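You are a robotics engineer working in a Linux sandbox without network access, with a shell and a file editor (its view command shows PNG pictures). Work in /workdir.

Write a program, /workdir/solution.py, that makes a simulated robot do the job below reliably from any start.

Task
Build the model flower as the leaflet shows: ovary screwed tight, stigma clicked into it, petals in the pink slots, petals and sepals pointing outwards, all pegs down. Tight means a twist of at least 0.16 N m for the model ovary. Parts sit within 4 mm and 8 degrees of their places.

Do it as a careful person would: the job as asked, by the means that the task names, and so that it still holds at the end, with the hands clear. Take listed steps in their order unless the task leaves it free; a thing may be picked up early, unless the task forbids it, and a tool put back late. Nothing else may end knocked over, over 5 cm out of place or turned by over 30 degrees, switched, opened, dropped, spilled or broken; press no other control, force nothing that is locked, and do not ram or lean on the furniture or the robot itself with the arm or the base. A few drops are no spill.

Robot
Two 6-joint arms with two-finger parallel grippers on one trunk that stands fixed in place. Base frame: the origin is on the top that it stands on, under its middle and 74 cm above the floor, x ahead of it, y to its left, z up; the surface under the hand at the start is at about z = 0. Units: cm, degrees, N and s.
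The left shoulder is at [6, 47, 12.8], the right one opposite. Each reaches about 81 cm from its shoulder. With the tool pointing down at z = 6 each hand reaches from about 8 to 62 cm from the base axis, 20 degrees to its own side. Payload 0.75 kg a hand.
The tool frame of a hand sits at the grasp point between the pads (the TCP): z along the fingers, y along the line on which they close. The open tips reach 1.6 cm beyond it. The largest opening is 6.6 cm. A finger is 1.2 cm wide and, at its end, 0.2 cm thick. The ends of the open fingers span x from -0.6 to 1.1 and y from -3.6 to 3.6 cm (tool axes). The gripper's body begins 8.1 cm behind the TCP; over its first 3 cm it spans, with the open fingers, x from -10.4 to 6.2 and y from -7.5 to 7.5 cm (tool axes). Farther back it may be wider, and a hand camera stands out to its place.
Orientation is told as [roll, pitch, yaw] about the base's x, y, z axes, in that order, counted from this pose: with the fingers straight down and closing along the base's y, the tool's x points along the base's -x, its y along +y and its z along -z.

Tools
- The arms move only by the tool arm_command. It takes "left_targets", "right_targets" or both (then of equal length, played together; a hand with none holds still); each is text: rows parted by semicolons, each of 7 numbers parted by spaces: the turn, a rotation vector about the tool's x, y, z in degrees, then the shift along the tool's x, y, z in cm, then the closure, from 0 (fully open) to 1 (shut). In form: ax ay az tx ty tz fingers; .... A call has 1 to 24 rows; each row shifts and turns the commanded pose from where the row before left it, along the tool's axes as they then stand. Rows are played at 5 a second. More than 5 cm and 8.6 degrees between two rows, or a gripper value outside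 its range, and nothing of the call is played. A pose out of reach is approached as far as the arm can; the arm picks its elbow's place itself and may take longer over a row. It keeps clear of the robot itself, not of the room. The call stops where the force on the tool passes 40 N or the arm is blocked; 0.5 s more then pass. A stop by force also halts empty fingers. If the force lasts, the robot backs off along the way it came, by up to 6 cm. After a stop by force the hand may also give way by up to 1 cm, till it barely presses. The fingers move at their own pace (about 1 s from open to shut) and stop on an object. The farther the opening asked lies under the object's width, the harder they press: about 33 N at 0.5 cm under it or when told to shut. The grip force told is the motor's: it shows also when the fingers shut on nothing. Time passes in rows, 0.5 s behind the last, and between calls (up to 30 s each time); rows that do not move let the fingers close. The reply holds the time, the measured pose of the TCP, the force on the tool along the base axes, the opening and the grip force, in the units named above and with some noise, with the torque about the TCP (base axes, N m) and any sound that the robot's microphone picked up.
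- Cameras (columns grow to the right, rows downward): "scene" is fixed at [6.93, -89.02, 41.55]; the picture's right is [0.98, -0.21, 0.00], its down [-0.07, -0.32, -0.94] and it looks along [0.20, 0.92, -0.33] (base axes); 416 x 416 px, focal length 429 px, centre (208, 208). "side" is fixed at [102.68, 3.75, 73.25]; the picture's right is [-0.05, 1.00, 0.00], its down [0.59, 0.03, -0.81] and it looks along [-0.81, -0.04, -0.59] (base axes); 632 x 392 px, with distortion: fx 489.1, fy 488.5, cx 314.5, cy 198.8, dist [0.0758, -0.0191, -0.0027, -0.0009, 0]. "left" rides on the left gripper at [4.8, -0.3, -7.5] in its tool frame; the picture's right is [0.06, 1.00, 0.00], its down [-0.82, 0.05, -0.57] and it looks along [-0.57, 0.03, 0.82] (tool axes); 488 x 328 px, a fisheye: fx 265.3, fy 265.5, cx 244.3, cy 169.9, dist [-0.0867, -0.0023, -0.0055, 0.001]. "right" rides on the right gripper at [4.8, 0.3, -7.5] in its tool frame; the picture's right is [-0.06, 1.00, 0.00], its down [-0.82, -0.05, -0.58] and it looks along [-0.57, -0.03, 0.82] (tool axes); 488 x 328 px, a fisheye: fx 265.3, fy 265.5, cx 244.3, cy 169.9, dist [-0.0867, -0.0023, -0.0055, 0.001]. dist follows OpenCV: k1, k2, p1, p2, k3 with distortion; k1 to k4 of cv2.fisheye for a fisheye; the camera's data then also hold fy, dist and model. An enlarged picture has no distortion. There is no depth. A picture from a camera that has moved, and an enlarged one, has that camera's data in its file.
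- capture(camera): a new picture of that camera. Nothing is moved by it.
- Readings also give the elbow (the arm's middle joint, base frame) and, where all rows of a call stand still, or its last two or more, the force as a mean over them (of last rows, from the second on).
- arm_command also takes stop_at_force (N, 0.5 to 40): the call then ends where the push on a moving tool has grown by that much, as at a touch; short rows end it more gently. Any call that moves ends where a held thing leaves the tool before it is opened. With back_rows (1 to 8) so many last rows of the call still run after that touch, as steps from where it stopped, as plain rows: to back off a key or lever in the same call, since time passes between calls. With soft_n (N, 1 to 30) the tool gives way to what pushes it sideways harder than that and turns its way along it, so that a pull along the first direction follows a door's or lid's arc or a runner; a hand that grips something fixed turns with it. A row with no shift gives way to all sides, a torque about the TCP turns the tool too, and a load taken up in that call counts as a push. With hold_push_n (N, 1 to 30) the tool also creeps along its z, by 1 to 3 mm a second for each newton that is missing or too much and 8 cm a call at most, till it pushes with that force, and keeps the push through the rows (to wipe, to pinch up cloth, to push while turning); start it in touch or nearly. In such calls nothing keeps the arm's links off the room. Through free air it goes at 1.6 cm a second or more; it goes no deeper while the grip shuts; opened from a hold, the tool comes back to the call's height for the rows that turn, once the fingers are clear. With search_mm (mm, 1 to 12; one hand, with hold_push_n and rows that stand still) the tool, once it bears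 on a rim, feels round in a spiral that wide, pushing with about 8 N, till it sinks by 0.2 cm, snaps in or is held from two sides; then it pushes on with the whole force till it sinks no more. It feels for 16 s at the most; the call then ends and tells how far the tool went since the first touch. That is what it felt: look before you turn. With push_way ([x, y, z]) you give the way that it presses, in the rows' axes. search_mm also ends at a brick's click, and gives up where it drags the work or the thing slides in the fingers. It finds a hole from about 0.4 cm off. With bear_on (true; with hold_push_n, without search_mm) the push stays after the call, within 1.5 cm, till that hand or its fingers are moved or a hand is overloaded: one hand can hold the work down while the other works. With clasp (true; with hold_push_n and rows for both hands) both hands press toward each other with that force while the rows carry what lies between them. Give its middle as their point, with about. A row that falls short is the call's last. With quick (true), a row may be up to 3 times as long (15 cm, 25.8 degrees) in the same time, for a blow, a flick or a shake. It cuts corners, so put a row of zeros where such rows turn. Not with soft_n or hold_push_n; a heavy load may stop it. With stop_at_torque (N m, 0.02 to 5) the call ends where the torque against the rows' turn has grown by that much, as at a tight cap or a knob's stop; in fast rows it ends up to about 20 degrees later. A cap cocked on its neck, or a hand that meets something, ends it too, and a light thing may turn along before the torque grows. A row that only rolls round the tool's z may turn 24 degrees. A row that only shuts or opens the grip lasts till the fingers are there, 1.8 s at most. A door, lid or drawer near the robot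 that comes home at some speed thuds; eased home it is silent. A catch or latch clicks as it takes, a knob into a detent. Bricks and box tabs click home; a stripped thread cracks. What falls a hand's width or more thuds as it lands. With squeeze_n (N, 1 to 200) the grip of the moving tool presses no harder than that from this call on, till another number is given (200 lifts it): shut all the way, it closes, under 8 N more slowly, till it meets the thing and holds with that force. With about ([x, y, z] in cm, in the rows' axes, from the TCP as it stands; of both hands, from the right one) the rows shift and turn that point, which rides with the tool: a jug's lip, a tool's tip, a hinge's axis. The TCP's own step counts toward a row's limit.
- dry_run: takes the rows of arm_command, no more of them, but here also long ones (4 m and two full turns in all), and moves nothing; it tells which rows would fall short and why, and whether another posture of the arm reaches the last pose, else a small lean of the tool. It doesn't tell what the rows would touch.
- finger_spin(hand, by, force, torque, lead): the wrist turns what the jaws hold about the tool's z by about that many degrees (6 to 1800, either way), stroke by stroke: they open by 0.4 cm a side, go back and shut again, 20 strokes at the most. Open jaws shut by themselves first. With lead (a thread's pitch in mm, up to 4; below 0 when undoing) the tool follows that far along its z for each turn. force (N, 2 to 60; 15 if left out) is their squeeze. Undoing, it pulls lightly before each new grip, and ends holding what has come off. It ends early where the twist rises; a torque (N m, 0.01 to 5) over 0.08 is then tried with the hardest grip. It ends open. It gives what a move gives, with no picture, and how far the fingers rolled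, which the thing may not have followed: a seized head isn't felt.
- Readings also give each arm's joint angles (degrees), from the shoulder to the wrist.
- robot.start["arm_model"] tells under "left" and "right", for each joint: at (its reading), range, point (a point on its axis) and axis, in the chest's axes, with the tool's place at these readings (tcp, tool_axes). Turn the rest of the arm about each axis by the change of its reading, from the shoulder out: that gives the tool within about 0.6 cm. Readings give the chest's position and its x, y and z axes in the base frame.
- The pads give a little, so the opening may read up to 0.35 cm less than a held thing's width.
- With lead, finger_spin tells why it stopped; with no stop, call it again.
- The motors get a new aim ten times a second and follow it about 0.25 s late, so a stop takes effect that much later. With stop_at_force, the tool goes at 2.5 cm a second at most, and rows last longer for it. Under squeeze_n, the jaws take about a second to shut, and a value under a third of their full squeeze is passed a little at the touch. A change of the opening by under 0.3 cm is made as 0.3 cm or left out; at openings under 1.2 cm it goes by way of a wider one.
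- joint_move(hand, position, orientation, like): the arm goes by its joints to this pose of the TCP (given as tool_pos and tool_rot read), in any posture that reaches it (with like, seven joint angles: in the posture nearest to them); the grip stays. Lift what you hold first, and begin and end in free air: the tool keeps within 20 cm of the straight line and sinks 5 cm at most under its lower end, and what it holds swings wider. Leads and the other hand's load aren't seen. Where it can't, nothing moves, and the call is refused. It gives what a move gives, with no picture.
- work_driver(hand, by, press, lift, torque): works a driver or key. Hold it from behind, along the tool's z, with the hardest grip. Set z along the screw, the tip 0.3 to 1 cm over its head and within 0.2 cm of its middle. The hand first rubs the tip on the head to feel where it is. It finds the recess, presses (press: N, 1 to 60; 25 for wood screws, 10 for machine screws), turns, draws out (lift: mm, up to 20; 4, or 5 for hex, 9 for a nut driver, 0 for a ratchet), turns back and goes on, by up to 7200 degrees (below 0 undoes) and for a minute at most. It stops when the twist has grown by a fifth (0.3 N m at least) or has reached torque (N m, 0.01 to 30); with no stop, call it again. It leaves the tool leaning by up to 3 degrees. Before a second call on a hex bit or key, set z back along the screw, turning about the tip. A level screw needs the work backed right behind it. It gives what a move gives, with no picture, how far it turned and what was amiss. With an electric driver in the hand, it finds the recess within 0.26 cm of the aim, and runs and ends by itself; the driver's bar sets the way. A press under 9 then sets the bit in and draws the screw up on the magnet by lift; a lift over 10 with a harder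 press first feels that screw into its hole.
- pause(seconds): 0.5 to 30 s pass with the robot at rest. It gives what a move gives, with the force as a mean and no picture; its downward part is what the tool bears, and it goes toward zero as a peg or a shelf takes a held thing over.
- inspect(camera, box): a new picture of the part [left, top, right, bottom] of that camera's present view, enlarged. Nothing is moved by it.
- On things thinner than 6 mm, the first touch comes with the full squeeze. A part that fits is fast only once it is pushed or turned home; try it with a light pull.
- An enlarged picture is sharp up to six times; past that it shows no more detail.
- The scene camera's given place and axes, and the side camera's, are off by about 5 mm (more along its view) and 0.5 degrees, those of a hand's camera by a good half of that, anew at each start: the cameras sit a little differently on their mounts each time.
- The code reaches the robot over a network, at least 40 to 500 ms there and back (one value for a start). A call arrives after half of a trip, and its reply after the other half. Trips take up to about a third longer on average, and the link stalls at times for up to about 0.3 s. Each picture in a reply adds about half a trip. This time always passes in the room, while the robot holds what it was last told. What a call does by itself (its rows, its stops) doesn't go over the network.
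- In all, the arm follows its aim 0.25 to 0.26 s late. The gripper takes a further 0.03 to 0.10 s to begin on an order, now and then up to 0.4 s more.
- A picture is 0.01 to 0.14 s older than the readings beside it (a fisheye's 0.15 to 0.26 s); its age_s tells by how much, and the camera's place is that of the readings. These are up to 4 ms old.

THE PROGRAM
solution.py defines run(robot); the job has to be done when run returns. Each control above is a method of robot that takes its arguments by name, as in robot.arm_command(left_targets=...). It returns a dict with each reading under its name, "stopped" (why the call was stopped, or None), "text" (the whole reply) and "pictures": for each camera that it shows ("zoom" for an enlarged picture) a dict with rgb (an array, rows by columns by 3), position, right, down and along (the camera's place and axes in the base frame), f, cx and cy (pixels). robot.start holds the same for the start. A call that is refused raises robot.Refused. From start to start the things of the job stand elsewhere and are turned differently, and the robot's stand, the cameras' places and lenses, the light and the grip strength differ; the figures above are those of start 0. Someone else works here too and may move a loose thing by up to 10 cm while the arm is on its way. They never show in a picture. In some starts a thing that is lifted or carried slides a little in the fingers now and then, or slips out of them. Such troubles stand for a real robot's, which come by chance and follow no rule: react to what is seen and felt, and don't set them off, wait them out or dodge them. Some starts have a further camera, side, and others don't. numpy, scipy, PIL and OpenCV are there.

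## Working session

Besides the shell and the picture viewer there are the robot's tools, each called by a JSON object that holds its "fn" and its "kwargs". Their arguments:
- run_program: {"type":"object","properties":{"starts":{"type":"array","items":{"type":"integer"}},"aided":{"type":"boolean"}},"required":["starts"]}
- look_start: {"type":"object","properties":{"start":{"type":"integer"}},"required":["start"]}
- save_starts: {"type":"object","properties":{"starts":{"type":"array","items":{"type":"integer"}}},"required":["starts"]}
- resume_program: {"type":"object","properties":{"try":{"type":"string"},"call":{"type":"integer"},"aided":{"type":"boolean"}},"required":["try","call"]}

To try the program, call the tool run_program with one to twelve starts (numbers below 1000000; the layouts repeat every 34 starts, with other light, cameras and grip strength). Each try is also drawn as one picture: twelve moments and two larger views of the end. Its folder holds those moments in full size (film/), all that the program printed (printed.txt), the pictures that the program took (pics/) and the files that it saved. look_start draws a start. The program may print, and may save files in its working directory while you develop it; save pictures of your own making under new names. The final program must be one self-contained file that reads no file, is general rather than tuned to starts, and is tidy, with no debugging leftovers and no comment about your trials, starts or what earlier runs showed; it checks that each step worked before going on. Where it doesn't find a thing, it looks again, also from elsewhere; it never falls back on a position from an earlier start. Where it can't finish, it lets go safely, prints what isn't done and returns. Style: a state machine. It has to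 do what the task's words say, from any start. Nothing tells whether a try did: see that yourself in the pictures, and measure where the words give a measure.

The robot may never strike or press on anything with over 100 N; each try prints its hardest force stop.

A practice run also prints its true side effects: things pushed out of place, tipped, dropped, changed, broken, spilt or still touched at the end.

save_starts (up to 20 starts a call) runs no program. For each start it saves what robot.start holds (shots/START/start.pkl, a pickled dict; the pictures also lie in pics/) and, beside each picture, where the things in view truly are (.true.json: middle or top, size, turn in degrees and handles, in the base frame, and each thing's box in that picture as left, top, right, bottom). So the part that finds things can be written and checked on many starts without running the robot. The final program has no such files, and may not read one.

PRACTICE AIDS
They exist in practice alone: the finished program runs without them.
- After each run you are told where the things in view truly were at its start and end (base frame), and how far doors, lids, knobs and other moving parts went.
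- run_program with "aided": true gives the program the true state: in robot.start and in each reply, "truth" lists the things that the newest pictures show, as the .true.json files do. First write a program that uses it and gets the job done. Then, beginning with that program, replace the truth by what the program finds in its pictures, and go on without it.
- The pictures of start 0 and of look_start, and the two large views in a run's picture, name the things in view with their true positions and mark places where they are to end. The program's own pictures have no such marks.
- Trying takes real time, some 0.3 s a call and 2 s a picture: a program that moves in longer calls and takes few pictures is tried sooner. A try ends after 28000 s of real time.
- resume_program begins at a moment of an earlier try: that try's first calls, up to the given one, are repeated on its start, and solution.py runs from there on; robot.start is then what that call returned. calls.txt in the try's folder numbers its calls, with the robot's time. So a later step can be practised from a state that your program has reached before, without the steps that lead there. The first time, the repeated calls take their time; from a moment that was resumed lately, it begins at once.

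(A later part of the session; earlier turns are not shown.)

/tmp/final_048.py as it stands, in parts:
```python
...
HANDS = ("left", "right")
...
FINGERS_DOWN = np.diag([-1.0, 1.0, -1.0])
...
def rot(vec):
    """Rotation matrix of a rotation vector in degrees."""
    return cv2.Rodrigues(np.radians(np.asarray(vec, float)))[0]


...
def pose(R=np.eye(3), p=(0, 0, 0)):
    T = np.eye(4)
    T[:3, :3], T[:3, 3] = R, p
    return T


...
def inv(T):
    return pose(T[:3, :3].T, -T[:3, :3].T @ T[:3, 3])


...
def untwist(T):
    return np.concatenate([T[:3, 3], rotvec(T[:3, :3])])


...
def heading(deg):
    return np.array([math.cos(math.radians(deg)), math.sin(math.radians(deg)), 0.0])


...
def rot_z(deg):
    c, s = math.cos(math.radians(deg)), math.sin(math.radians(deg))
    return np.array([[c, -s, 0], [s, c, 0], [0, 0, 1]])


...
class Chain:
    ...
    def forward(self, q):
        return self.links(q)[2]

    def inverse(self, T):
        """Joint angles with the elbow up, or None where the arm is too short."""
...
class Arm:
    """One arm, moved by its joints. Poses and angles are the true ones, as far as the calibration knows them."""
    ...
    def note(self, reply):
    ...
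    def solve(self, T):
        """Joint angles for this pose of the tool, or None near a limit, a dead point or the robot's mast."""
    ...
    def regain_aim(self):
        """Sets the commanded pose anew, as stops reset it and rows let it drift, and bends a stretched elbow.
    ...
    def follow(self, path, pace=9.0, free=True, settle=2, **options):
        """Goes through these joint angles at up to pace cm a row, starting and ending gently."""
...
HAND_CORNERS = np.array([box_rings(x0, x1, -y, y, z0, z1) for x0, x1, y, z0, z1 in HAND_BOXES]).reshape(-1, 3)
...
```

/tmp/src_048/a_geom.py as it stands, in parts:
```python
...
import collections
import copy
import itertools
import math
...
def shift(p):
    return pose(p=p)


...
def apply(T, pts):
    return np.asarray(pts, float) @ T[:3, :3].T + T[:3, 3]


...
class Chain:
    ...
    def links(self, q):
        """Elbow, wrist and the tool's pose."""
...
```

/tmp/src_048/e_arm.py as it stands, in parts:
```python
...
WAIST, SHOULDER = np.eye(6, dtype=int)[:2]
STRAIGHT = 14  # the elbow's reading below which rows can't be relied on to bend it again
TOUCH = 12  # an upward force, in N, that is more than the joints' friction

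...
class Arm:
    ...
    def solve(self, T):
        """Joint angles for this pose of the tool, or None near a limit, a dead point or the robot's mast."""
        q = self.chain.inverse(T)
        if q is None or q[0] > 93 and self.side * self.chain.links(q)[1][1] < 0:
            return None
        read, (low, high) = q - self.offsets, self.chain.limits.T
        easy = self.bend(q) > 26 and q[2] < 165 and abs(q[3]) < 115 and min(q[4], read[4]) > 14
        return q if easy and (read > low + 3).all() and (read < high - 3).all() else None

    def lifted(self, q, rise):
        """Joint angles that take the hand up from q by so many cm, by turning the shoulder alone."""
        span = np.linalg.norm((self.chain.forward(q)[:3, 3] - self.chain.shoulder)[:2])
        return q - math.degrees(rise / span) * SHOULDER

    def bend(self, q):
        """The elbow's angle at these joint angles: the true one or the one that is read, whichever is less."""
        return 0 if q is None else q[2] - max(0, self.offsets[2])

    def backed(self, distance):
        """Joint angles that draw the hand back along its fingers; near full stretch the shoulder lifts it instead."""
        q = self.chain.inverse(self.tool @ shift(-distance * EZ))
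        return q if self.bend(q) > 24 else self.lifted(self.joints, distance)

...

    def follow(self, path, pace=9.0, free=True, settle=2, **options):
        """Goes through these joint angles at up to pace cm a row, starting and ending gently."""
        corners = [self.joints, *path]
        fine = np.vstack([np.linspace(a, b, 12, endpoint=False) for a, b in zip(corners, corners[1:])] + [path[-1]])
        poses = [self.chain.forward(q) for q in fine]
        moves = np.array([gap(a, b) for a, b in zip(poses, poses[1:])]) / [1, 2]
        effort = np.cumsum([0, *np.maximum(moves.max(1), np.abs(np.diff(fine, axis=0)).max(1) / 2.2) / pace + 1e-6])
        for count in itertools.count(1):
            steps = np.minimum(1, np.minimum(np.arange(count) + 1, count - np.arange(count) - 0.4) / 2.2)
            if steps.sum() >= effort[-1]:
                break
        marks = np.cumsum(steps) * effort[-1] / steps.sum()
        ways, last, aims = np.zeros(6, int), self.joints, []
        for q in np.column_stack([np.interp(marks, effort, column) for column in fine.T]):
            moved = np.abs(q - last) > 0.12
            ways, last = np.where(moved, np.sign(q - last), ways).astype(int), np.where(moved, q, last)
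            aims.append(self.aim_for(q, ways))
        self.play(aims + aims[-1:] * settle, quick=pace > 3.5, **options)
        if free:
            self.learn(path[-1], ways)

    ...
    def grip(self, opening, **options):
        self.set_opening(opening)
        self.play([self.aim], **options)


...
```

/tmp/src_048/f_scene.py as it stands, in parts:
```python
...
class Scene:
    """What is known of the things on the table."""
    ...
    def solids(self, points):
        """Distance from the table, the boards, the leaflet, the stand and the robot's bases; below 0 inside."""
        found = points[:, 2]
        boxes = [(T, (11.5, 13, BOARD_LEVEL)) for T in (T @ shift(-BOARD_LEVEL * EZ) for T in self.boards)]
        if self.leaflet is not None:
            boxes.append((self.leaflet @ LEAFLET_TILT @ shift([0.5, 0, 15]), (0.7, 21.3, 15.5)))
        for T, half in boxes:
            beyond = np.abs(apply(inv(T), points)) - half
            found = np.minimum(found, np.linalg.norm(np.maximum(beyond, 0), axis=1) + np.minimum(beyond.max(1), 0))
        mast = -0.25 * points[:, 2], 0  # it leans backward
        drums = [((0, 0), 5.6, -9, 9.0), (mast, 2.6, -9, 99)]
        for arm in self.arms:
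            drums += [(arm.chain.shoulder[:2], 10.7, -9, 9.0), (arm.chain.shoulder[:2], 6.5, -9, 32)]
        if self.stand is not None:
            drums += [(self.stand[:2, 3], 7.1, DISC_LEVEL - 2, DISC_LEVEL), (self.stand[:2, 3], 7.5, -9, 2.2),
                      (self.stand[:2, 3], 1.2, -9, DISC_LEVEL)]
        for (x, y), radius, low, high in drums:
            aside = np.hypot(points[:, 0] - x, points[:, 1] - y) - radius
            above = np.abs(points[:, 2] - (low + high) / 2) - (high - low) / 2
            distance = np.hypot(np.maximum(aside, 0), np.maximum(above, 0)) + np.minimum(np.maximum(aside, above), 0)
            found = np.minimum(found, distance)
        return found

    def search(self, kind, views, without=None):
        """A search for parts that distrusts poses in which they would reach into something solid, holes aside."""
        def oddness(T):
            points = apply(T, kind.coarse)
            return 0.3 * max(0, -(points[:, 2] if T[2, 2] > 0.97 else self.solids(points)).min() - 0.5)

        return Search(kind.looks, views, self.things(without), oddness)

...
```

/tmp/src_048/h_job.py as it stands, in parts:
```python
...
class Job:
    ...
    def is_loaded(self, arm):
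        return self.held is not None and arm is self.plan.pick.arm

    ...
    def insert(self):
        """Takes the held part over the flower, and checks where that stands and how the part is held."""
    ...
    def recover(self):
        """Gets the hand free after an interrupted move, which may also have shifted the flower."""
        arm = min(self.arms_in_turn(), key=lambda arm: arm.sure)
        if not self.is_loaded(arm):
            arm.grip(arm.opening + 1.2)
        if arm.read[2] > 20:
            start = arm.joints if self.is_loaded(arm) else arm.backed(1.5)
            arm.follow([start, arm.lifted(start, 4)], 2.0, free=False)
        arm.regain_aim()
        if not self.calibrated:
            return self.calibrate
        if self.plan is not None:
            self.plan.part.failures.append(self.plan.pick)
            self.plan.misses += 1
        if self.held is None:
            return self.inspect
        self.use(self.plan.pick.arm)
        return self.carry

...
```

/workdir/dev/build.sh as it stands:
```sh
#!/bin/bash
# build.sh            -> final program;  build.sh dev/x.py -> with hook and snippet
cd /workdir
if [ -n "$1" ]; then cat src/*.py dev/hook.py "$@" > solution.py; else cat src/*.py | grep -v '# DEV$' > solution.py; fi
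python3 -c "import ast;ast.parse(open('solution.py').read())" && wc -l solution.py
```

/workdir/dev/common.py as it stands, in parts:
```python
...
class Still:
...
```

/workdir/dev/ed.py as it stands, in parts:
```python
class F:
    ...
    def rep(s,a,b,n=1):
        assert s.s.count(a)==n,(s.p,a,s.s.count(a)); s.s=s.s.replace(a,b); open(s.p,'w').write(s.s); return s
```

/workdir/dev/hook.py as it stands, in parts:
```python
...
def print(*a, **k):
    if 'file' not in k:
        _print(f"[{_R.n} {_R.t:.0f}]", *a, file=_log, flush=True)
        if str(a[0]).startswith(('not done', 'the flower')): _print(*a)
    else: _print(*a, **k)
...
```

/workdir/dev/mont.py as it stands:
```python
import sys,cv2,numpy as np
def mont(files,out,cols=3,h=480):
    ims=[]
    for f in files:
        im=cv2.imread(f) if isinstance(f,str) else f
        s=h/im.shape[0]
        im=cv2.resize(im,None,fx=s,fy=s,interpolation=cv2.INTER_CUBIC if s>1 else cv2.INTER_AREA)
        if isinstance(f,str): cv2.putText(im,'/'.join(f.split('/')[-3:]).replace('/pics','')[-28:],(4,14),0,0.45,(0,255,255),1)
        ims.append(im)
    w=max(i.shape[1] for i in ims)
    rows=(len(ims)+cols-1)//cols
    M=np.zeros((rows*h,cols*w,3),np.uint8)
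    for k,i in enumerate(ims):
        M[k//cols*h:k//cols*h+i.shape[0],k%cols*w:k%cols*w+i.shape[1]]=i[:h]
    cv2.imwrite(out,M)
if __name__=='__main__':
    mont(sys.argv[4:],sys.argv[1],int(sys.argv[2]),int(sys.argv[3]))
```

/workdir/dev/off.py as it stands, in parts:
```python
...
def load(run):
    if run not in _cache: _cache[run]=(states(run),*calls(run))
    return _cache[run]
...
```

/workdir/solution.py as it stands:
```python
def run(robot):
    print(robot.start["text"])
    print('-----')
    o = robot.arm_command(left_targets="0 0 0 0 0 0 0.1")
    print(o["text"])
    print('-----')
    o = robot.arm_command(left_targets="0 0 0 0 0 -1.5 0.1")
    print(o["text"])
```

```bash
cd /workdir && cat dev/e10.py; echo ------; cat dev/e8.py; echo; grep -n "HAND_BOXES" -A4 src/c_parts.py | head -20; cat dev/resume.py; ls runs | tail -5
```

```text
def run(robot):
    out=[]
    for hand in HANDS:
      arm=Arm(robot,hand); arm.regain_aim(); T0=arm.chain.forward(arm.aim)
      for actual,told in ((6.6,6.6),(6.6,2.0),(2.0,2.0)) if hand=='left' else ((2.0,2.0),):
        arm.grip(actual); rng=np.random.default_rng(1)
        def row(A,B):
            m=untwist(inv(A)@B); return " ".join(f"{v:.4f}" for v in (*m[3:],*m[:3],1-told/6.6))
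        for k in range(300 if actual<3 else 40):
            while True:
                az=-arm.side*rng.uniform(-20,110); base=arm.chain.shoulder[:2]; la=rng.uniform(0,360)
                R=rot(heading(la)*rng.uniform(0,45))@rot_z(rng.uniform(0,360))@FINGERS_DOWN; z=rng.uniform(1.2,4.5)
                A=pose(R,[*(base+25*heading(az)[:2]),z]); B=pose(R,[*(base+9*heading(az)[:2]),z]); qa=arm.solve(A)
                if qa is not None and abs(qa[5])<150 and (HAND_CORNERS@A[2,:3]).min()+z>.9: break
            Ts=[T0]+[arm.chain.forward(q) for q in np.linspace(arm.aim,qa,7)[1:]]+[B]
            try: o=robot.dry_run(**{hand+'_targets':";".join(row(a,b) for a,b in zip(Ts,Ts[1:]))})['text']
            except robot.Refused as e: o=str(e)
            out.append((hand,actual,told,A,B,o))
    _pickle.dump((robot.start,out),open('dry.pkl','wb'))
------
def run(robot):
    arm=Arm(robot,'right'); arm.regain_aim(); rng=np.random.default_rng(1); out=[]
    T0=arm.chain.forward(arm.aim)
    def row(A,B):
        m=untwist(inv(A)@B); return " ".join(f"{v:.4f}" for v in (*m[3:],*m[:3],0))
    for k in range(1000):
        while True:
            az=rng.uniform(-10,110); trunk=k%5==0
            base=np.zeros(2) if trunk else arm.chain.shoulder[:2]
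            if trunk: az=rng.uniform(-90,20)
            la=rng.uniform(0,360)
            R=rot(heading(la)*rng.uniform(0,60))@rot_z(rng.uniform(0,360))@DOWN
            z=rng.uniform(0.5,7) if k%3 else rng.uniform(5,25)
            A=pose(R,[*(base+27*heading(az)[:2]),z]); B=pose(R,[*(base+5*heading(az)[:2]),z])
            qa=arm.solve(A); qb=arm.chain.inverse(B)
            if qa is not None and abs(qa[5])<150 and (HAND_CORNERS@A[2,:3]).min()+z>.9: break
        Ts=[T0]+[arm.chain.forward(q) for q in np.linspace(arm.aim,qa,7)[1:]]+[B]
        try: o=robot.dry_run(right_targets=";".join(row(a,b) for a,b in zip(Ts,Ts[1:])))['text']
        except robot.Refused as e: o=str(e)
        out.append((trunk,A,B,o))
    _pickle.dump((robot.start,out),open('dry.pkl','wb'))
DOWN=FINGERS_DOWN

50:HAND_BOXES = np.array([(-2.8, 2.9, 7.5, -11.2, -8.1), (2.5, 6.4, 1.5, -11, -7.0), (-11.5, -2.5, 3.7, -15.5, -8.1),
51-                       (-3.8, 3.8, 4.0, -25, -11)])
52-
53-
54-def fingers_at(tool, opening):
"""resume.py RUN [index|name:k] -> writes dev/_resume.py and prints the call to resume from"""
import sys,pickle,base64
f=open(f'/workdir/runs/{sys.argv[1]}/states.pkl','rb'); S=[]
while True:
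    try: S.append(pickle.load(f))
    except EOFError: break
if len(sys.argv)<3: print([(n,d['n']) for n,d in S]); sys.exit()
n,d=[s for s in S if s[0]==sys.argv[2] and (len(sys.argv)<4 or s[1]['n']==int(sys.argv[3]))][-1]
open('/workdir/dev/_resume.py','w').write('RESUME=%r\n'%base64.b64encode(pickle.dumps((sys.argv[4] if len(sys.argv)>4 else n,d))).decode()); print(n,'call',d['n'])
048_start4112
048_start4147
048_start4179
048_start4193
049_start4147
```

```bash
cd /workdir
cat > dev/e14.py <<'E'
def run(robot):
    out=[]
    for hand in HANDS:
      arm=Arm(robot,hand)
      T=pose(FINGERS_DOWN,[24,arm.side*44,27]); arm.regain_aim(); arm.follow([arm.chain.inverse(T)])
    for hand in HANDS:
      arm=Arm(robot,hand); arm.note(robot.pause(seconds=0.5)); arm.regain_aim(); T0=arm.chain.forward(arm.aim); rng=np.random.default_rng(2)
      def row(A,B):
          m=untwist(inv(A)@B); return " ".join(f"{v:.4f}" for v in (*m[3:],*m[:3],0))
      for k in range(500 if hand=='left' else 150):
          while True:
              la=rng.uniform(0,360)
              R=rot(heading(la)*rng.uniform(0,65))@rot_z(rng.uniform(0,360))@FINGERS_DOWN; z=rng.uniform(1.2,8) if k%2 else rng.uniform(8,32)
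              y=arm.side*rng.uniform(-25,22)
              A=pose(R,[32,y,z]); B=pose(R,[-2,y,z]); qa=arm.solve(A)
              if qa is not None and abs(qa[5])<130 and (HAND_CORNERS@A[2,:3]).min()+z>.9: break
          Ts=[T0]+[arm.chain.forward(q) for q in np.linspace(arm.aim,qa,7)[1:]]+[B]
          try: o=robot.dry_run(**{hand+'_targets':";".join(row(a,b) for a,b in zip(Ts,Ts[1:]))})['text']
          except robot.Refused as e: o=str(e)
          out.append((hand,A,B,o))
    _pickle.dump((robot.start,out),open('dry.pkl','wb'))
E
dev/build.sh dev/e14.py
```

```text
2346 solution.py
```

{"fn": "run_program", "kwargs": {"starts": [4147], "aided": true}}

```text
start 4147: the program ran to its end; ended at 194 s after 658 calls; force stops 0; side effects: none; picture: runs/050_start4147/film.png
truly, at the start (base frame, cm): flower model stand middle [33.8, 6.9, 6.3], turned -47.0 degrees; model petal middle [23.9, 48.2, 0.5], turned 81.0 degrees; model sepal middle [26.3, -13.6, 2.0], turned -88.0 degrees; model stamen middle [41.7, -13.2, 4.8], turned -88.0 degrees; model petal middle [27.4, 33.5, 2.8], turned -90.0 degrees; model sepal middle [26.4, -18.6, 2.0], turned -88.0 degrees; model stamen middle [41.8, -18.2, 4.8], turned -88.0 degrees; model petal middle [27.4, 24.9, 2.8], turned -90.0 degrees; model sepal middle [26.6, -23.6, 2.0], turned -88.0 degrees; model stamen middle [42.0, -23.2, 4.8], turned -88.0 degrees; model petal middle [38.4, 42.1, 2.8], turned -90.0 degrees; model sepal middle [15.8, -23.8, 0.9], turned -170.0 degrees; model stamen middle [42.1, -28.2, 4.8], turned -88.0 degrees; model petal middle [38.4, 33.5, 2.8], turned -90.0 degrees; model sepal middle [27.3, -35.6, 2.0], turned -5.0 degrees; model stamen middle [42.3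, -33.2, 4.8], turned -88.0 degrees
truly, at the end (base frame, cm): flower model stand middle [33.8, 6.9, 6.3], turned -47.0 degrees; model petal middle [23.9, 48.2, 0.5], turned 81.0 degrees; model sepal middle [26.3, -13.6, 2.0], turned -88.0 degrees; model stamen middle [41.7, -13.2, 4.8], turned -88.0 degrees; model petal middle [27.4, 33.5, 2.8], turned -90.0 degrees; model sepal middle [26.4, -18.6, 2.0], turned -88.0 degrees; model stamen middle [41.8, -18.2, 4.8], turned -88.0 degrees; model petal middle [27.4, 24.9, 2.8], turned -90.0 degrees; model sepal middle [26.6, -23.6, 2.0], turned -88.0 degrees; model stamen middle [42.0, -23.2, 4.8], turned -88.0 degrees; model petal middle [38.4, 42.1, 2.8], turned -90.0 degrees; model sepal middle [15.8, -23.8, 0.9], turned -170.0 degrees; model stamen middle [42.1, -28.2, 4.8], turned -88.0 degrees; model petal middle [38.4, 33.5, 2.8], turned -90.0 degrees; model sepal middle [27.3, -35.6, 2.0], turned -5.0 degrees; model stamen middle [42.3, -33.2, 4.8], turned -88.0 degrees
```

```bash
cd /workdir && cat > dev/t95.py <<'E'
from common import *
import re
st,out=pickle.load(open('runs/050_start4147/dry.pkl','rb'))
arms={h:Arm(Still(st),h) for h in HANDS}
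print(collections.Counter(re.sub(r'[\d.]+','#',o)[:170] for _,_,_,o in out).most_common(12))
print(out[0][3]); print(out[1][3])
D=[]
for h,A,B,o in out:
    m=re.search(r"row 7: ([^;]*); short by ([\d.]+) cm and ([\d.]+) deg",o)
    if re.search(r"row [1-6]:",o): continue
    if m is None: D.append((h,B,'free')); continue
    T=shift(float(m[2])*EX)@B; D.append((h,T,m[1]))
print(collections.Counter(d[2] for d in D))
pickle.dump(D,open('/tmp/mast.pkl','wb'))
E
cd dev && cd .. && PYTHONPATH=dev python3 dev/t95.py
```

```text
Traceback (most recent call last):
  File "/workdir/dev/t95.py", line 1, in <module>
    from common import *
  File "/workdir/dev/common.py", line 3, in <module>
    from mont import mont
  File "/workdir/dev/mont.py", line 1, in <module>
    import sys,cv2,numpy as np
ModuleNotFoundError: No module named 'cv2'
```

```bash
cd /workdir && python3 dev/t95.py
```

```text
[('every row is in reach', 307), ("left hand would fall short: row # (row #: the arm would meet the robot's body; short by # cm and # degrees; no clear posture reaches the last pose from here)", 131), ("left hand would fall short: row # (row #: the arm would meet the robot's body; short by # cm and # degrees; no clear posture reaches the last pose from here; it does with", 82), ("right hand would fall short: row # (row #: the arm would meet the robot's body; short by # cm and # degrees; no clear posture reaches the last pose from here)", 43), ("right hand would fall short: row # (row #: the arm would meet the robot's body; short by # cm and # degrees; no clear posture reaches the last pose from here; it does wit", 27), ("left hand would fall short: row # (row #: the arm would meet the robot's body; short by # cm and # degrees; another posture of the arm reaches the last pose)", 17), ('left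 hand would fall short: row # (row #: joint # at its end (# is at the shoulder); short by # cm and # degrees; another posture of the arm reaches the last pose)', 16), ('left hand would fall short: row # (row #: joint # at its end (# is at the shoulder); short by # cm and # degrees; no clear posture reaches the last pose from here; it doe', 11), ("right hand would fall short: row # (row #: the arm would meet the robot's body; short by # cm and # degrees; another posture of the arm reaches the last pose)", 5), ('right hand would fall short: row # (row #: joint # at its end (# is at the shoulder); short by # cm and # degrees; another posture of the arm reaches the last pose)', 4), ("left hand would fall short: row # (row #: the arm can't take that pose from this posture; short by # cm and # degrees; another posture of the arm reaches the last pose)", 3), ('left hand would fall short: row # (row #: joint # at its end (# is at the shoulder); short by # cm and # degrees; no clear posture reaches the last pose from here)', 2)]
left hand would fall short: row 7 (row 7: the arm would meet the robot's body; short by 7.9 cm and 0.0 degrees; no clear posture reaches the last pose from here; it does with the tool turned by [-26.0, -12.0, 9.0] degrees about the base axes)
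left hand would fall short: row 7 (row 7: the arm would meet the robot's body; short by 7.5 cm and 0.0 degrees; no clear posture reaches the last pose from here)
Counter({'free': 307, "the arm would meet the robot's body": 305, 'joint 6 at its end (1 is at the shoulder)': 18, 'joint 5 at its end (1 is at the shoulder)': 10, 'joint 4 at its end (1 is at the shoulder)': 6, "the arm can't take that pose from this posture": 4})
```

```bash
cd /workdir && cat > dev/t96.py <<'E'
from common import *
st,out=pickle.load(open('runs/050_start4147/dry.pkl','rb'))
arms={h:Arm(Still(st),h) for h in HANDS}
D=pickle.load(open('/tmp/mast.pkl','rb'))
import matplotlib
E
cat > dev/t96.py <<'E'
from common import *
st,out=pickle.load(open('runs/050_start4147/dry.pkl','rb'))
arms={h:Arm(Still(st),h) for h in HANDS}
D=pickle.load(open('/tmp/mast.pkl','rb'))
sc=Scene(list(arms.values()))
def axis_d(P): return np.hypot(P[:,0]+.25*P[:,2],P[:,1])
rows=[]
for h,T,why in D:
    if 'body' not in why and why!='free': continue
    a=arms[h]; q=a.chain.inverse(T)
    if q is None: continue
    e,w,_=a.chain.links(q)
    fore=np.linspace(e,w,30); up=np.linspace(a.chain.shoulder,e,30); hand=apply(T,FINE_HAND.at(6.6)); ax=np.linspace(w,apply(T,[0,0,-11]),10)
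    P=hand; 
    drum=np.hypot(np.maximum(np.hypot(P[:,0],P[:,1])-5.6,0),np.maximum(P[:,2]-9,0)).min()
    rows.append((why=='free',axis_d(fore).min(),axis_d(ax).min(),axis_d(hand).min(),drum,np.hypot(*fore[:,:2].T).min(),np.hypot(*hand[:,:2].T).min(),a.solve(T) is not None,fore[axis_d(fore).argmin(),2],hand[axis_d(hand).argmin(),2],q[0],a.side*w[1],T[0,3]))
R=np.array(rows); np.set_printoptions(precision=1,suppress=True,linewidth=200,threshold=100000)
B=R[R[:,0]==0]; F=R[R[:,0]==1]
print('cols: fore-mast, wristaxis-mast, hand-mast, hand-drum, fore-vert, hand-vert, solve, zfore, zhand, waist, wy, x')
print(B[np.argsort(B[:,1])][::4,1:])
print('free mins',F[:,1:7].min(0))
E
python3 dev/t96.py
```

```text
cols: fore-mast, wristaxis-mast, hand-mast, hand-drum, fore-vert, hand-vert, solve, zfore, zhand, waist, wy, x
[[  4.8   4.8   0.4  18.3   5.7   0.3   1.   42.5  44.5 104.1   0.1   7.5]
 [  5.2   5.6   0.7  20.    4.9   0.6   0.   41.3  40.  103.2  -3.   10.5]
 [  5.4   5.4   0.7   6.    2.2   0.3   0.   30.9  32.   99.9  -0.6  11.7]
 [  5.7   5.7   0.6   6.2   1.2   0.9   1.   27.5  23.8  98.7   0.3  15.5]
 [  6.    6.    0.3   4.2   7.4   0.7   1.   29.1  28.1 104.7   5.5  -0.4]
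 [  6.3   7.    0.6   6.3   0.6   0.4   0.   27.2  25.   97.9  -4.3  12.1]
 [  6.4   6.4   0.7   0.    2.6   0.6   1.   20.2  23.7  96.6   2.5  13. ]
 [  6.6   6.9   1.3   0.    1.3   0.3   0.   21.3  18.8  95.8  -3.4  12.8]
 [  6.6   6.6   2.2   0.    1.4   0.8   0.   20.7  24.9  95.6  -1.6   6.8]
 [  6.8   7.8   1.5   7.1   0.7   0.5   0.   30.2  32.6  98.1  -4.9  12.1]
 [  7.    7.    1.4   0.    4.7   0.6   1.   20.7  22.7  97.9   4.7  13.3]
 [  7.4   9.1   3.9   8.8   1.    0.7   0.   33.7  37.3  98.4  -6.3  12. ]
 [  7.8   9.9   1.2   5.    0.3   0.6   0.   30.3  17.3  97.   -7.3   8.3]
 [  7.9  10.3   3.8   0.2   1.7   2.6   0.   25.   26.1  95.2  -7.7   7.7]
 [  8.1   8.1   1.8   0.    3.5   0.5   1.   21.   13.5  94.6   2.5   9.7]
 [  8.2  10.9   4.9   1.1   2.6   2.5   0.   22.   22.2  94.1  -8.3  16.5]
 [  8.3  10.    3.8   2.8   2.6   0.6   0.   22.6  21.4  94.1  -6.8  15.8]
 [  8.3   8.3   1.7   0.    7.5   0.5   1.   25.6  21.  101.5   7.2   9.5]
 [  8.5  11.6   5.6   4.5   3.4   2.5   0.   20.6  19.4  93.2  -8.9  14. ]
 [  8.7   9.    1.9   0.    3.    0.3   0.   22.8  12.3  93.7  -4.5   9.6]
 [  9.    9.    2.    0.    4.8   0.8   1.   17.1  17.8  91.7   1.3  17.5]
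 [  9.3   9.4   0.7  13.2   0.8   0.2   0.   40.4  31.   98.1  -2.2   9.3]
 [  9.5   9.8   3.2   1.3   3.    0.8   0.   26.1  15.1  93.6  -4.    5.3]
 [  9.6   9.6   2.8   0.    4.9   0.3   1.   19.5  21.   91.8   1.7  14.7]
 [ 10.   12.7   4.6   0.    4.5   3.2   1.   22.    9.4  91.9  -9.5  12.2]
 [ 10.1  10.    4.4   0.    7.    1.5   1.   19.7  15.9  94.3   6.4  12. ]
 [ 10.3   9.4   3.8   0.    4.4   0.4   1.   23.2  13.5  91.9  -2.7   7.7]
 [ 10.5  10.5   4.6   0.    6.2   1.2   1.   20.7  10.4  92.3   4.5  14. ]
 [ 10.6  10.3   3.5   1.    6.2   0.3   1.   25.5  11.7  94.5   5.5   8.2]
 [ 10.8  10.4   1.7   5.8   7.8   1.2   1.   34.5  21.8 100.3   7.8   0.3]
 [ 11.1   9.7   2.7   5.8   2.    0.6   1.   36.5  23.   94.9   0.5   3.2]
 [ 11.2  10.3   2.3  17.3   6.8   0.1   1.   46.7  37.9 101.8   6.4   3.2]
 [ 11.3   9.7   3.7   1.6   5.6   0.3   1.   31.7  17.6  95.2   5.1   4.4]
 [ 11.6  11.    1.4   0.   10.2   0.2   1.   18.3  16.1  97.5  10.1  13.3]
 [ 11.6  11.9   3.1   0.    6.1   2.1   1.   21.9   4.9  89.9  -3.5  14.6]
 [ 11.7  11.6   4.6   0.    7.2   1.6   1.   22.6   9.7  91.6   5.3   9. ]
 [ 12.   11.    2.4   0.    6.5   0.5   1.   24.6  10.1  91.1   3.9   1.7]
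 [ 12.3  10.6   2.    5.5   5.6   0.5   1.   36.3  24.1  95.4   5.3   3.2]
 [ 12.4  10.6   1.5   3.8   8.7   1.2   1.   32.7  21.2  97.9   8.7  -0.6]
 [ 12.6  10.5   3.5   0.    8.3   1.4   1.   21.9   9.1  90.6   6.1   5.5]
 [ 12.6  12.6   4.9   0.    7.5   2.3   1.   23.1  11.6  90.    4.5  11.2]
 [ 12.7  12.7   1.6   9.9   4.9   0.4   1.   37.2  26.   94.3   4.    7.9]
 [ 12.8  12.8   5.5   0.    8.7   3.7   1.   17.9   7.1  87.7   3.9  13.9]
 [ 13.   11.1   3.8   0.    7.3   2.    1.   22.1   8.5  88.4  -2.3   8.1]
 [ 13.2  11.5   3.4   5.9   4.7   0.1   1.   35.6  26.   92.4   2.4   5.2]
 [ 13.5  12.3   1.9   3.6  12.6   0.6   1.   25.   13.9 101.6  12.5  -0.8]
 [ 13.6  12.2   0.6  12.    6.2   0.4   1.   42.1  29.6  95.9   5.9   5.2]
 [ 13.8  12.1   4.    0.    7.4   0.7   1.   26.6  17.4  88.9   2.9   7.9]
 [ 13.9  12.9   0.6  18.3   5.8   0.4   1.   48.1  39.4  97.4   5.7   5.2]
 [ 14.3  13.    4.6   0.    8.3   1.8   1.   23.6  10.7  87.2  -2.1   8.4]
 [ 14.5  13.8   1.9   0.    8.9   0.2   1.   22.9   8.8  86.7   2.6  10.4]
 [ 14.6  13.2   4.9   0.   10.3   3.3   1.   21.6   9.2  88.2   7.3   8.2]
 [ 14.8  15.5   3.5   5.6   7.2   0.2   1.   30.1  14.8  88.5  -4.8  13.6]
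 [ 15.   11.2   3.4   0.    8.8   1.2   1.   26.5  15.   87.4   3.6   3.2]
 [ 15.1  12.7   4.4   0.    8.2   0.6   1.   28.   16.1  87.5   1.9   7.1]
 [ 15.4  14.3   1.9   2.   11.    0.6   1.   23.9  11.   88.9   8.7   7.2]
 [ 15.5  11.9   4.1   0.   12.1   1.7   1.   22.3  11.9  90.5  10.7   7.7]
 [ 15.7  13.9   1.2   2.2   9.7   0.8   1.   26.9  14.8  87.3   5.6   9.4]
 [ 16.   11.    3.3   0.   10.7   0.8   1.   24.9  14.9  87.    7.    4.2]
 [ 16.2  16.2   4.9   0.   10.7   1.6   1.   21.3  13.4  84.2  -0.8  17.5]
 [ 16.5  12.5   3.8   1.8   9.4   0.2   1.   31.2  10.9  87.4   5.2   4.1]
 [ 17.   15.5   3.4   2.4  11.3   0.1   1.   24.4  11.7  84.4   5.3  12. ]
 [ 17.3  15.3   3.    3.4  11.5   0.2   1.   24.6  12.6  83.9   4.8  10.7]
 [ 17.6  12.8   4.8   0.   12.3   1.    1.   24.8  16.6  84.9   7.8   4.5]
 [ 17.7  12.9   3.9   5.5  10.5   0.1   1.   33.8  21.6  87.3   6.9   3.8]
 [ 18.1  13.2   4.5   0.   13.4   2.6   1.   19.6  11.7  81.1   4.2   0.8]
 [ 18.4  14.2   1.7   0.6  13.9   0.1   1.   19.6  11.6  81.    6.1   9.4]
 [ 19.1  14.6   6.4   0.   13.3   4.4   1.   23.    1.7  80.9  -2.5   8.2]
 [ 19.6  15.6   6.5   0.   13.6   4.3   1.   23.8   2.1  80.5  -2.1   9.5]
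 [ 20.1  15.1   5.2   0.8  13.    2.3   1.   29.    9.8  81.4   3.7   5.9]
 [ 20.6  14.3   6.5   0.   17.1   4.1   1.   14.7   3.2  76.2   5.6   6.2]
 [ 21.3  13.6   5.8   0.   17.4   3.6   1.   17.5   3.4  76.4   8.   -1.2]
 [ 22.   15.9   4.9   0.   16.3   3.5   1.   24.9   7.6  77.8   7.4   4.9]
 [ 23.6  16.9   6.5   0.   20.2   5.4   1.   19.6   4.4  77.3  15.3   5.5]
 [ 24.4  16.4   5.3   0.   20.9   2.8   1.   16.7   9.6  72.3  11.8   6.1]
 [ 25.3  16.5   5.    0.   20.5   3.3   1.   19.7   9.2  71.6   5.3   3.2]
 [ 27.9  19.6   6.6   0.1  25.    5.7   1.   14.    4.   66.4  15.2   8.8]]
free mins [4.5 4.5 0.1 0.  0.4 0.1]
```

```bash
cd /workdir && cat >> dev/t96.py <<'E'
print('free, near'); print(F[(F[:,1]<9.5)|(F[:,3]<2)|(F[:,4]<.3)][:,1:])
print('blocked by forearm?'); X=B[(B[:,1]<12)&(B[:,3]>3.2)&(B[:,4]>.3)]; print(X[np.argsort(X[:,8])][:,1:])
ok=B[(B[:,3]>2.6+1)&(B[:,4]>1)]; print('blocked though the hand model has room'); print(ok[np.argsort(ok[:,1])][:,1:])
E
python3 dev/t96.py | sed -n '/free, near/,$p' | cut -c1-90 | head -150
```

```text
free, near
[[  4.5   4.5   0.5   1.5   5.7   0.9   1.   24.5  24.1 103.1   4.   -2. ]
 [ 17.   15.8   4.1   0.   13.6   2.7   1.   21.2   9.8  88.2  11.6  -2. ]
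 [  5.7   5.7   0.2   8.5   7.7   1.7   0.   28.5  28.8 105.4   5.5  -2. ]
 [ 11.1   9.8   2.    0.    7.2   2.5   1.   19.8  11.2  91.7   5.4  -2. ]
 [  6.2   6.2   1.4   3.9   0.7   0.6   0.   21.9  23.5  96.4  -2.2  -2. ]
 [ 16.5  12.3   1.7  13.   18.3   1.6   1.   40.6  36.3 114.8  16.4  -2. ]
 [ 15.8  13.    2.    4.3  13.6   0.4   1.   24.9  15.3  96.7  13.4  -2. ]
 [ 12.3  11.2   1.7   5.5  10.6   0.9   1.   32.1  20.3 101.8  10.5  -2. ]
 [ 20.6  18.1   5.9   0.   17.7   5.1   1.   16.1   6.8  80.7  13.5  -2. ]
 [  6.3   6.3   1.5   4.4   0.4   1.1   0.   26.9  29.4  97.7  -2.1  -2. ]
 [ 20.5  14.    4.    0.   17.7   3.8   1.   21.8   9.8  87.8  16.1  -2. ]
 [ 11.3  11.3   0.8  12.9  16.7   4.    1.   36.3  30.3 117.4  10.7  -2. ]
 [ 10.7  10.7   1.6   0.    8.6   1.7   1.   23.2  13.4  98.    8.6  -2. ]
 [  6.    5.9   1.    5.5   1.6   0.4   0.   30.3  29.   99.1  -1.2  -2. ]
 [  8.7   8.7   2.5   6.7   6.4   0.7   1.   30.1  33.2 100.2   6.2  -2. ]
 [ 10.8  10.4   3.8   0.1   6.4   0.8   1.   21.5  11.   92.2   4.6  -2. ]
 [  9.7   9.7   1.2   0.   10.3   1.6   1.   19.5  10.3 104.7   9.6  -2. ]
 [ 11.    8.9   1.2   4.6   4.5   0.6   1.   26.6  18.6  92.1   1.2  -2. ]
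 [ 12.6  11.6   3.9   0.   13.5   4.3   1.   24.   20.1 107.7  12.6  -2. ]
 [ 20.6  15.2   4.7   0.   16.3   1.7   1.   20.1  12.   79.    9.5  -2. ]
 [ 11.8  10.9   2.7   0.   14.7   4.8   1.   23.   12.8 113.4  11.2  -2. ]
 [ 11.2  11.2   1.1  16.4  16.    3.    1.   41.5  35.5 115.9  11.2  -2. ]
 [ 10.8   9.2   1.3  13.6  14.3   0.6   1.   43.2  40.6 113.   10.7  -2. ]
 [  8.1   8.1   2.4   0.   11.8   3.8   1.   20.5  10.3 111.2   6.7  -2. ]
 [  8.4   8.4   2.6  10.9  12.3   0.5   1.   40.1  43.6 111.3   8.4  -2. ]
 [ 16.5  13.1   4.9   0.   12.4   3.7   1.   19.5  12.1  84.6   7.8  -2. ]
 [  5.1   5.1   0.3   0.4   4.7   0.2   1.   25.5  29.3 101.7   3.7  -2. ]
 [ 14.9  13.7   1.9   5.7  13.    5.9   1.   33.7  26.4 101.7  12.9  -2. ]
 [ 11.2  11.2   1.6   0.   13.2   3.1   1.   21.   13.6 110.2  11.1  -2. ]
 [ 12.5  12.3   0.9   0.   16.5   3.2   1.   18.4  16.9 117.6   7.   -2. ]
 [ 10.6  10.5   2.9   0.    8.5   3.1   1.   22.   12.   97.4   8.4  -2. ]
 [ 20.3  14.8   5.9   0.   17.1   5.2   1.   23.4   8.6  87.6  15.4  -2. ]
 [ 10.    9.8   2.   16.    7.6   0.8   1.   46.5  36.7 103.9   6.5  -2. ]
 [ 13.8  12.1   1.5  14.5  10.4   2.1   1.   44.9  40.8 102.3  10.2  -2. ]
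 [ 16.2  13.7   1.6   8.5  21.6   5.1   1.   26.4  24.2 124.4  10.1  -2. ]
 [ 14.1  12.5   0.6  20.1   9.5   1.2   1.   50.6  38.7 101.9   9.2  -2. ]
 [  9.2   9.2   3.5   2.7  11.7   5.4   1.   25.2  28.8 109.3   9.1  -2. ]
 [  7.8   7.8   1.4   4.2  10.9   4.7   1.   27.3  29.9 109.2   7.7  -2. ]
 [  5.7   5.7   0.1   7.1  10.5   5.    0.   27.7  30.7 109.9   5.2  -2. ]]
blocked by forearm?
[[ 8.5 11.6  5.6  4.5  3.4  2.5  0.  20.6 19.4 93.2 -8.9 14. ]
 [ 8.4  9.9  3.4  3.   3.1  0.9  0.  20.9 19.3 93.5 -6.4 16.4]
 [ 8.2 10.9  4.9  1.1  2.6  2.5  0.  22.  22.2 94.1 -8.3 16.5]
 [ 8.3 10.   3.8  2.8  2.6  0.6  0.  22.6 21.4 94.1 -6.8 15.8]
 [ 8.2 10.7  4.8  2.   2.1  1.4  0.  24.5 24.6 94.8 -8.  12.9]
 [ 8.2 10.7  4.7  2.5  2.1  1.7  0.  24.9 25.2 94.8 -7.9 13.2]
 [10.6 10.3  3.5  1.   6.2  0.3  1.  25.5 11.7 94.5  5.5  8.2]
 [11.7 10.8  3.8  1.1  5.3  0.9  1.  25.5 11.  90.9 -3.9  7.5]
 [ 9.5  9.8  3.2  1.3  3.   0.8  0.  26.1 15.1 93.6 -4.   5.3]
 [ 8.   9.8  4.4  1.5  1.5  1.6  0.  26.1 27.6 95.5 -6.8  9.1]
 [ 7.9 10.7  4.3  1.3  1.3  1.2  0.  26.7 16.5 95.7 -8.1  9.7]
 [ 7.8 10.1  3.6  6.7  0.4  2.7  0.  30.  31.6 96.9 -7.4  8.9]
 [11.3  9.7  3.7  1.6  5.6  0.3  1.  31.7 17.6 95.2  5.1  4.4]
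 [ 7.4  9.1  3.9  8.8  1.   0.7  0.  33.7 37.3 98.4 -6.3 12. ]]
blocked though the hand model has room
[[ 7.4  9.1  3.9  8.8  1.   0.7  0.  33.7 37.3 98.4 -6.3 12. ]
 [ 7.8 10.1  3.6  6.7  0.4  2.7  0.  30.  31.6 96.9 -7.4  8.9]
 [ 7.9 10.7  4.3  1.3  1.3  1.2  0.  26.7 16.5 95.7 -8.1  9.7]
 [ 8.   9.8  4.4  1.5  1.5  1.6  0.  26.1 27.6 95.5 -6.8  9.1]
 [ 8.2 10.9  4.9  1.1  2.6  2.5  0.  22.  22.2 94.1 -8.3 16.5]
 [ 8.2 10.7  4.8  2.   2.1  1.4  0.  24.5 24.6 94.8 -8.  12.9]
 [ 8.2 10.7  4.7  2.5  2.1  1.7  0.  24.9 25.2 94.8 -7.9 13.2]
 [ 8.3 10.   3.8  2.8  2.6  0.6  0.  22.6 21.4 94.1 -6.8 15.8]
 [ 8.5 11.6  5.6  4.5  3.4  2.5  0.  20.6 19.4 93.2 -8.9 14. ]
 [11.3  9.7  3.7  1.6  5.6  0.3  1.  31.7 17.6 95.2  5.1  4.4]
 [11.7 10.8  3.8  1.1  5.3  0.9  1.  25.5 11.  90.9 -3.9  7.5]
 [12.8 10.6  3.8  3.1  4.5  0.2  1.  33.9 19.2 92.2  1.5  3.8]
 [16.5 12.5  3.8  1.8  9.4  0.2  1.  31.2 10.9 87.4  5.2  4.1]
 [17.6 12.6  4.1  3.3 12.   1.3  1.  32.2 13.1 89.6 10.2  1. ]
 [17.7 12.9  3.9  5.5 10.5  0.1  1.  33.8 21.6 87.3  6.9  3.8]
 [21.2 14.1  3.9  2.5 15.3  0.6  1.  26.1 13.4 79.5  7.5  3.3]
 [24.7 15.9  3.9  6.9 18.4  0.5  1.  27.3 16.8 74.9  8.2  0. ]
 [25.1 16.7  3.9  6.4 18.6  1.   1.  28.  16.5 74.5  7.7  2.7]]
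```

```bash
cd /workdir && sed -n 1,30p src/a_geom.py && cat dev/ed.py && cat > /tmp/edit.py <<'E'
import sys; sys.path.insert(0,'/workdir/dev')
from ed import F
f=F('src/e_arm.py')
f.rep('''        q = self.chain.inverse(T)
        if q is None or q[0] > 93 and self.side * self.chain.links(q)[1][1] < 0:
            return None
        read, (low, high) = q - self.offsets, self.chain.limits.T
        easy = self.bend(q) > 26 and q[2] < 165 and abs(q[3]) < 115 and min(q[4], read[4]) > 14
        return q if easy and (read > low + 3).all() and (read < high - 3).all() else None
''','''        q = self.chain.inverse(T)
        if q is None or self.nears_mast(q) or self.nears_mast(q - self.offsets):
            return None
        read, (low, high) = q - self.offsets, self.chain.limits.T
        easy = self.bend(q) > 26 and q[2] < 165 and abs(q[3]) < 115 and min(q[4], read[4]) > 14
        return q if easy and (read > low + 3).all() and (read < high - 3).all() else None

    def nears_mast(self, q):
        """Whether the forearm is about as near to the robot's mast as the robot lets it come."""
        if q[0] < 85:
            return False
        x, y, z = np.linspace(*self.chain.links(q)[:2], 8).T
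        return np.hypot(x - MAST_SLANT * z, y).min() < 10
''')
f.rep('''TOUCH = 12  # an upward''','''MAST_SLANT = -0.25  # how far the mast's axis goes ahead for each cm of height
TOUCH = 12  # an upward''')
f.rep('''    def follow(self, path, pace''','''    def get_free(self, loaded):
        """Takes the hand up into free air after a stop; an empty hand opens and draws back first.

        Where that way is barred, the hand rises while the waist turns away from the mast.
        """
        if not loaded:
            with contextlib.suppress(Stopped):
                self.grip(self.opening + 1.2)
        start = self.joints if loaded else self.backed(1.5)
        for path in [start, self.lifted(start, 4)], [self.lifted(self.joints, 4) - 2 * WAIST]:
            with contextlib.suppress(Stopped):
                if self.read[2] > 20:
                    self.follow(path, 2.0, free=False)
                break
        self.regain_aim()

    def follow(self, path, pace''')
f=F('src/h_job.py')
f.rep('''        if not self.is_loaded(arm):
            arm.grip(arm.opening + 1.2)
        if arm.read[2] > 20:
            start = arm.joints if self.is_loaded(arm) else arm.backed(1.5)
            arm.follow([start, arm.lifted(start, 4)], 2.0, free=False)
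        arm.regain_aim()
''','''        arm.get_free(self.is_loaded(arm))
''')
f=F('src/f_scene.py')
f.rep('''        mast = -0.25 * points[:, 2], 0  # it leans backward
        drums = [((0, 0), 5.6, -9, 9.0), (mast, 2.6, -9, 99)]
''','''        drums = [((0, 0), 6.0, -9, 9.5), ((MAST_SLANT * points[:, 2], 0), 3.8, -9, 99)]
''')
f=F('src/a_geom.py')
f.rep('import copy\n','import contextlib\nimport copy\n')
E
python3 /tmp/edit.py && dev/build.sh && diff /tmp/final_048.py solution.py
```

```text
"""Builds the model flower in the leaflet's order: ovary, sepals, petals, stigma, stamens.

The hands' cameras do all the finding: models of the stand and the parts are fitted to the edges in their pictures.
Views of the stand's disc also calibrate the arms. A planner chooses hand, grasp and seat for each part, and lays a
part down for a new grasp where no single one will do. The class Job, at the end, is the state machine.
Units are cm, degrees and N; a pose is a 4 x 4 matrix.
"""
import collections
import copy
import itertools
import math

import cv2
import numpy as np
from scipy.optimize import least_squares, linear_sum_assignment
from scipy.spatial import cKDTree
from scipy.spatial.transform import Rotation

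HANDS = ("left", "right")
EX, EY, EZ = np.eye(3)
FINGERS_DOWN = np.diag([-1.0, 1.0, -1.0])


# ---------------------------------------------------------------- geometry

def unit(v):
    v = np.asarray(v, float)
    return v / (np.linalg.norm(v, axis=-1, keepdims=True) + 1e-12)


class F:
    def __init__(s,p): s.p='/workdir/'+p; s.s=open(s.p).read()
    def rep(s,a,b,n=1):
        assert s.s.count(a)==n,(s.p,a,s.s.count(a)); s.s=s.s.replace(a,b); open(s.p,'w').write(s.s); return s
2216 solution.py
8a9
> import contextlib
727a729
> MAST_SLANT = -0.25  # how far the mast's axis goes ahead for each cm of height
785c787
<         if q is None or q[0] > 93 and self.side * self.chain.links(q)[1][1] < 0:
---
>         if q is None or self.nears_mast(q) or self.nears_mast(q - self.offsets):
790a793,799
>     def nears_mast(self, q):
>         """Whether the forearm is about as near to the robot's mast as the robot lets it come."""
>         if q[0] < 85:
>             return False
>         x, y, z = np.linspace(*self.chain.links(q)[:2], 8).T
>         return np.hypot(x - MAST_SLANT * z, y).min() < 10
> 
877a887,902
>     def get_free(self, loaded):
>         """Takes the hand up into free air after a stop; an empty hand opens and draws back first.
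> 
>         Where that way is barred, the hand rises while the waist turns away from the mast.
>         """
>         if not loaded:
>             with contextlib.suppress(Stopped):
>                 self.grip(self.opening + 1.2)
>         start = self.joints if loaded else self.backed(1.5)
>         for path in [start, self.lifted(start, 4)], [self.lifted(self.joints, 4) - 2 * WAIST]:
>             with contextlib.suppress(Stopped):
>                 if self.read[2] > 20:
>                     self.follow(path, 2.0, free=False)
>                 break
>         self.regain_aim()
> 
1174,1175c1199
<         mast = -0.25 * points[:, 2], 0  # it leans backward
<         drums = [((0, 0), 5.6, -9, 9.0), (mast, 2.6, -9, 99)]
---
>         drums = [((0, 0), 6.0, -9, 9.5), ((MAST_SLANT * points[:, 2], 0), 3.8, -9, 99)]
2165,2170c2189
<         if not self.is_loaded(arm):
<             arm.grip(arm.opening + 1.2)
<         if arm.read[2] > 20:
<             start = arm.joints if self.is_loaded(arm) else arm.backed(1.5)
<             arm.follow([start, arm.lifted(start, 4)], 2.0, free=False)
<         arm.regain_aim()
---
>         arm.get_free(self.is_loaded(arm))
```

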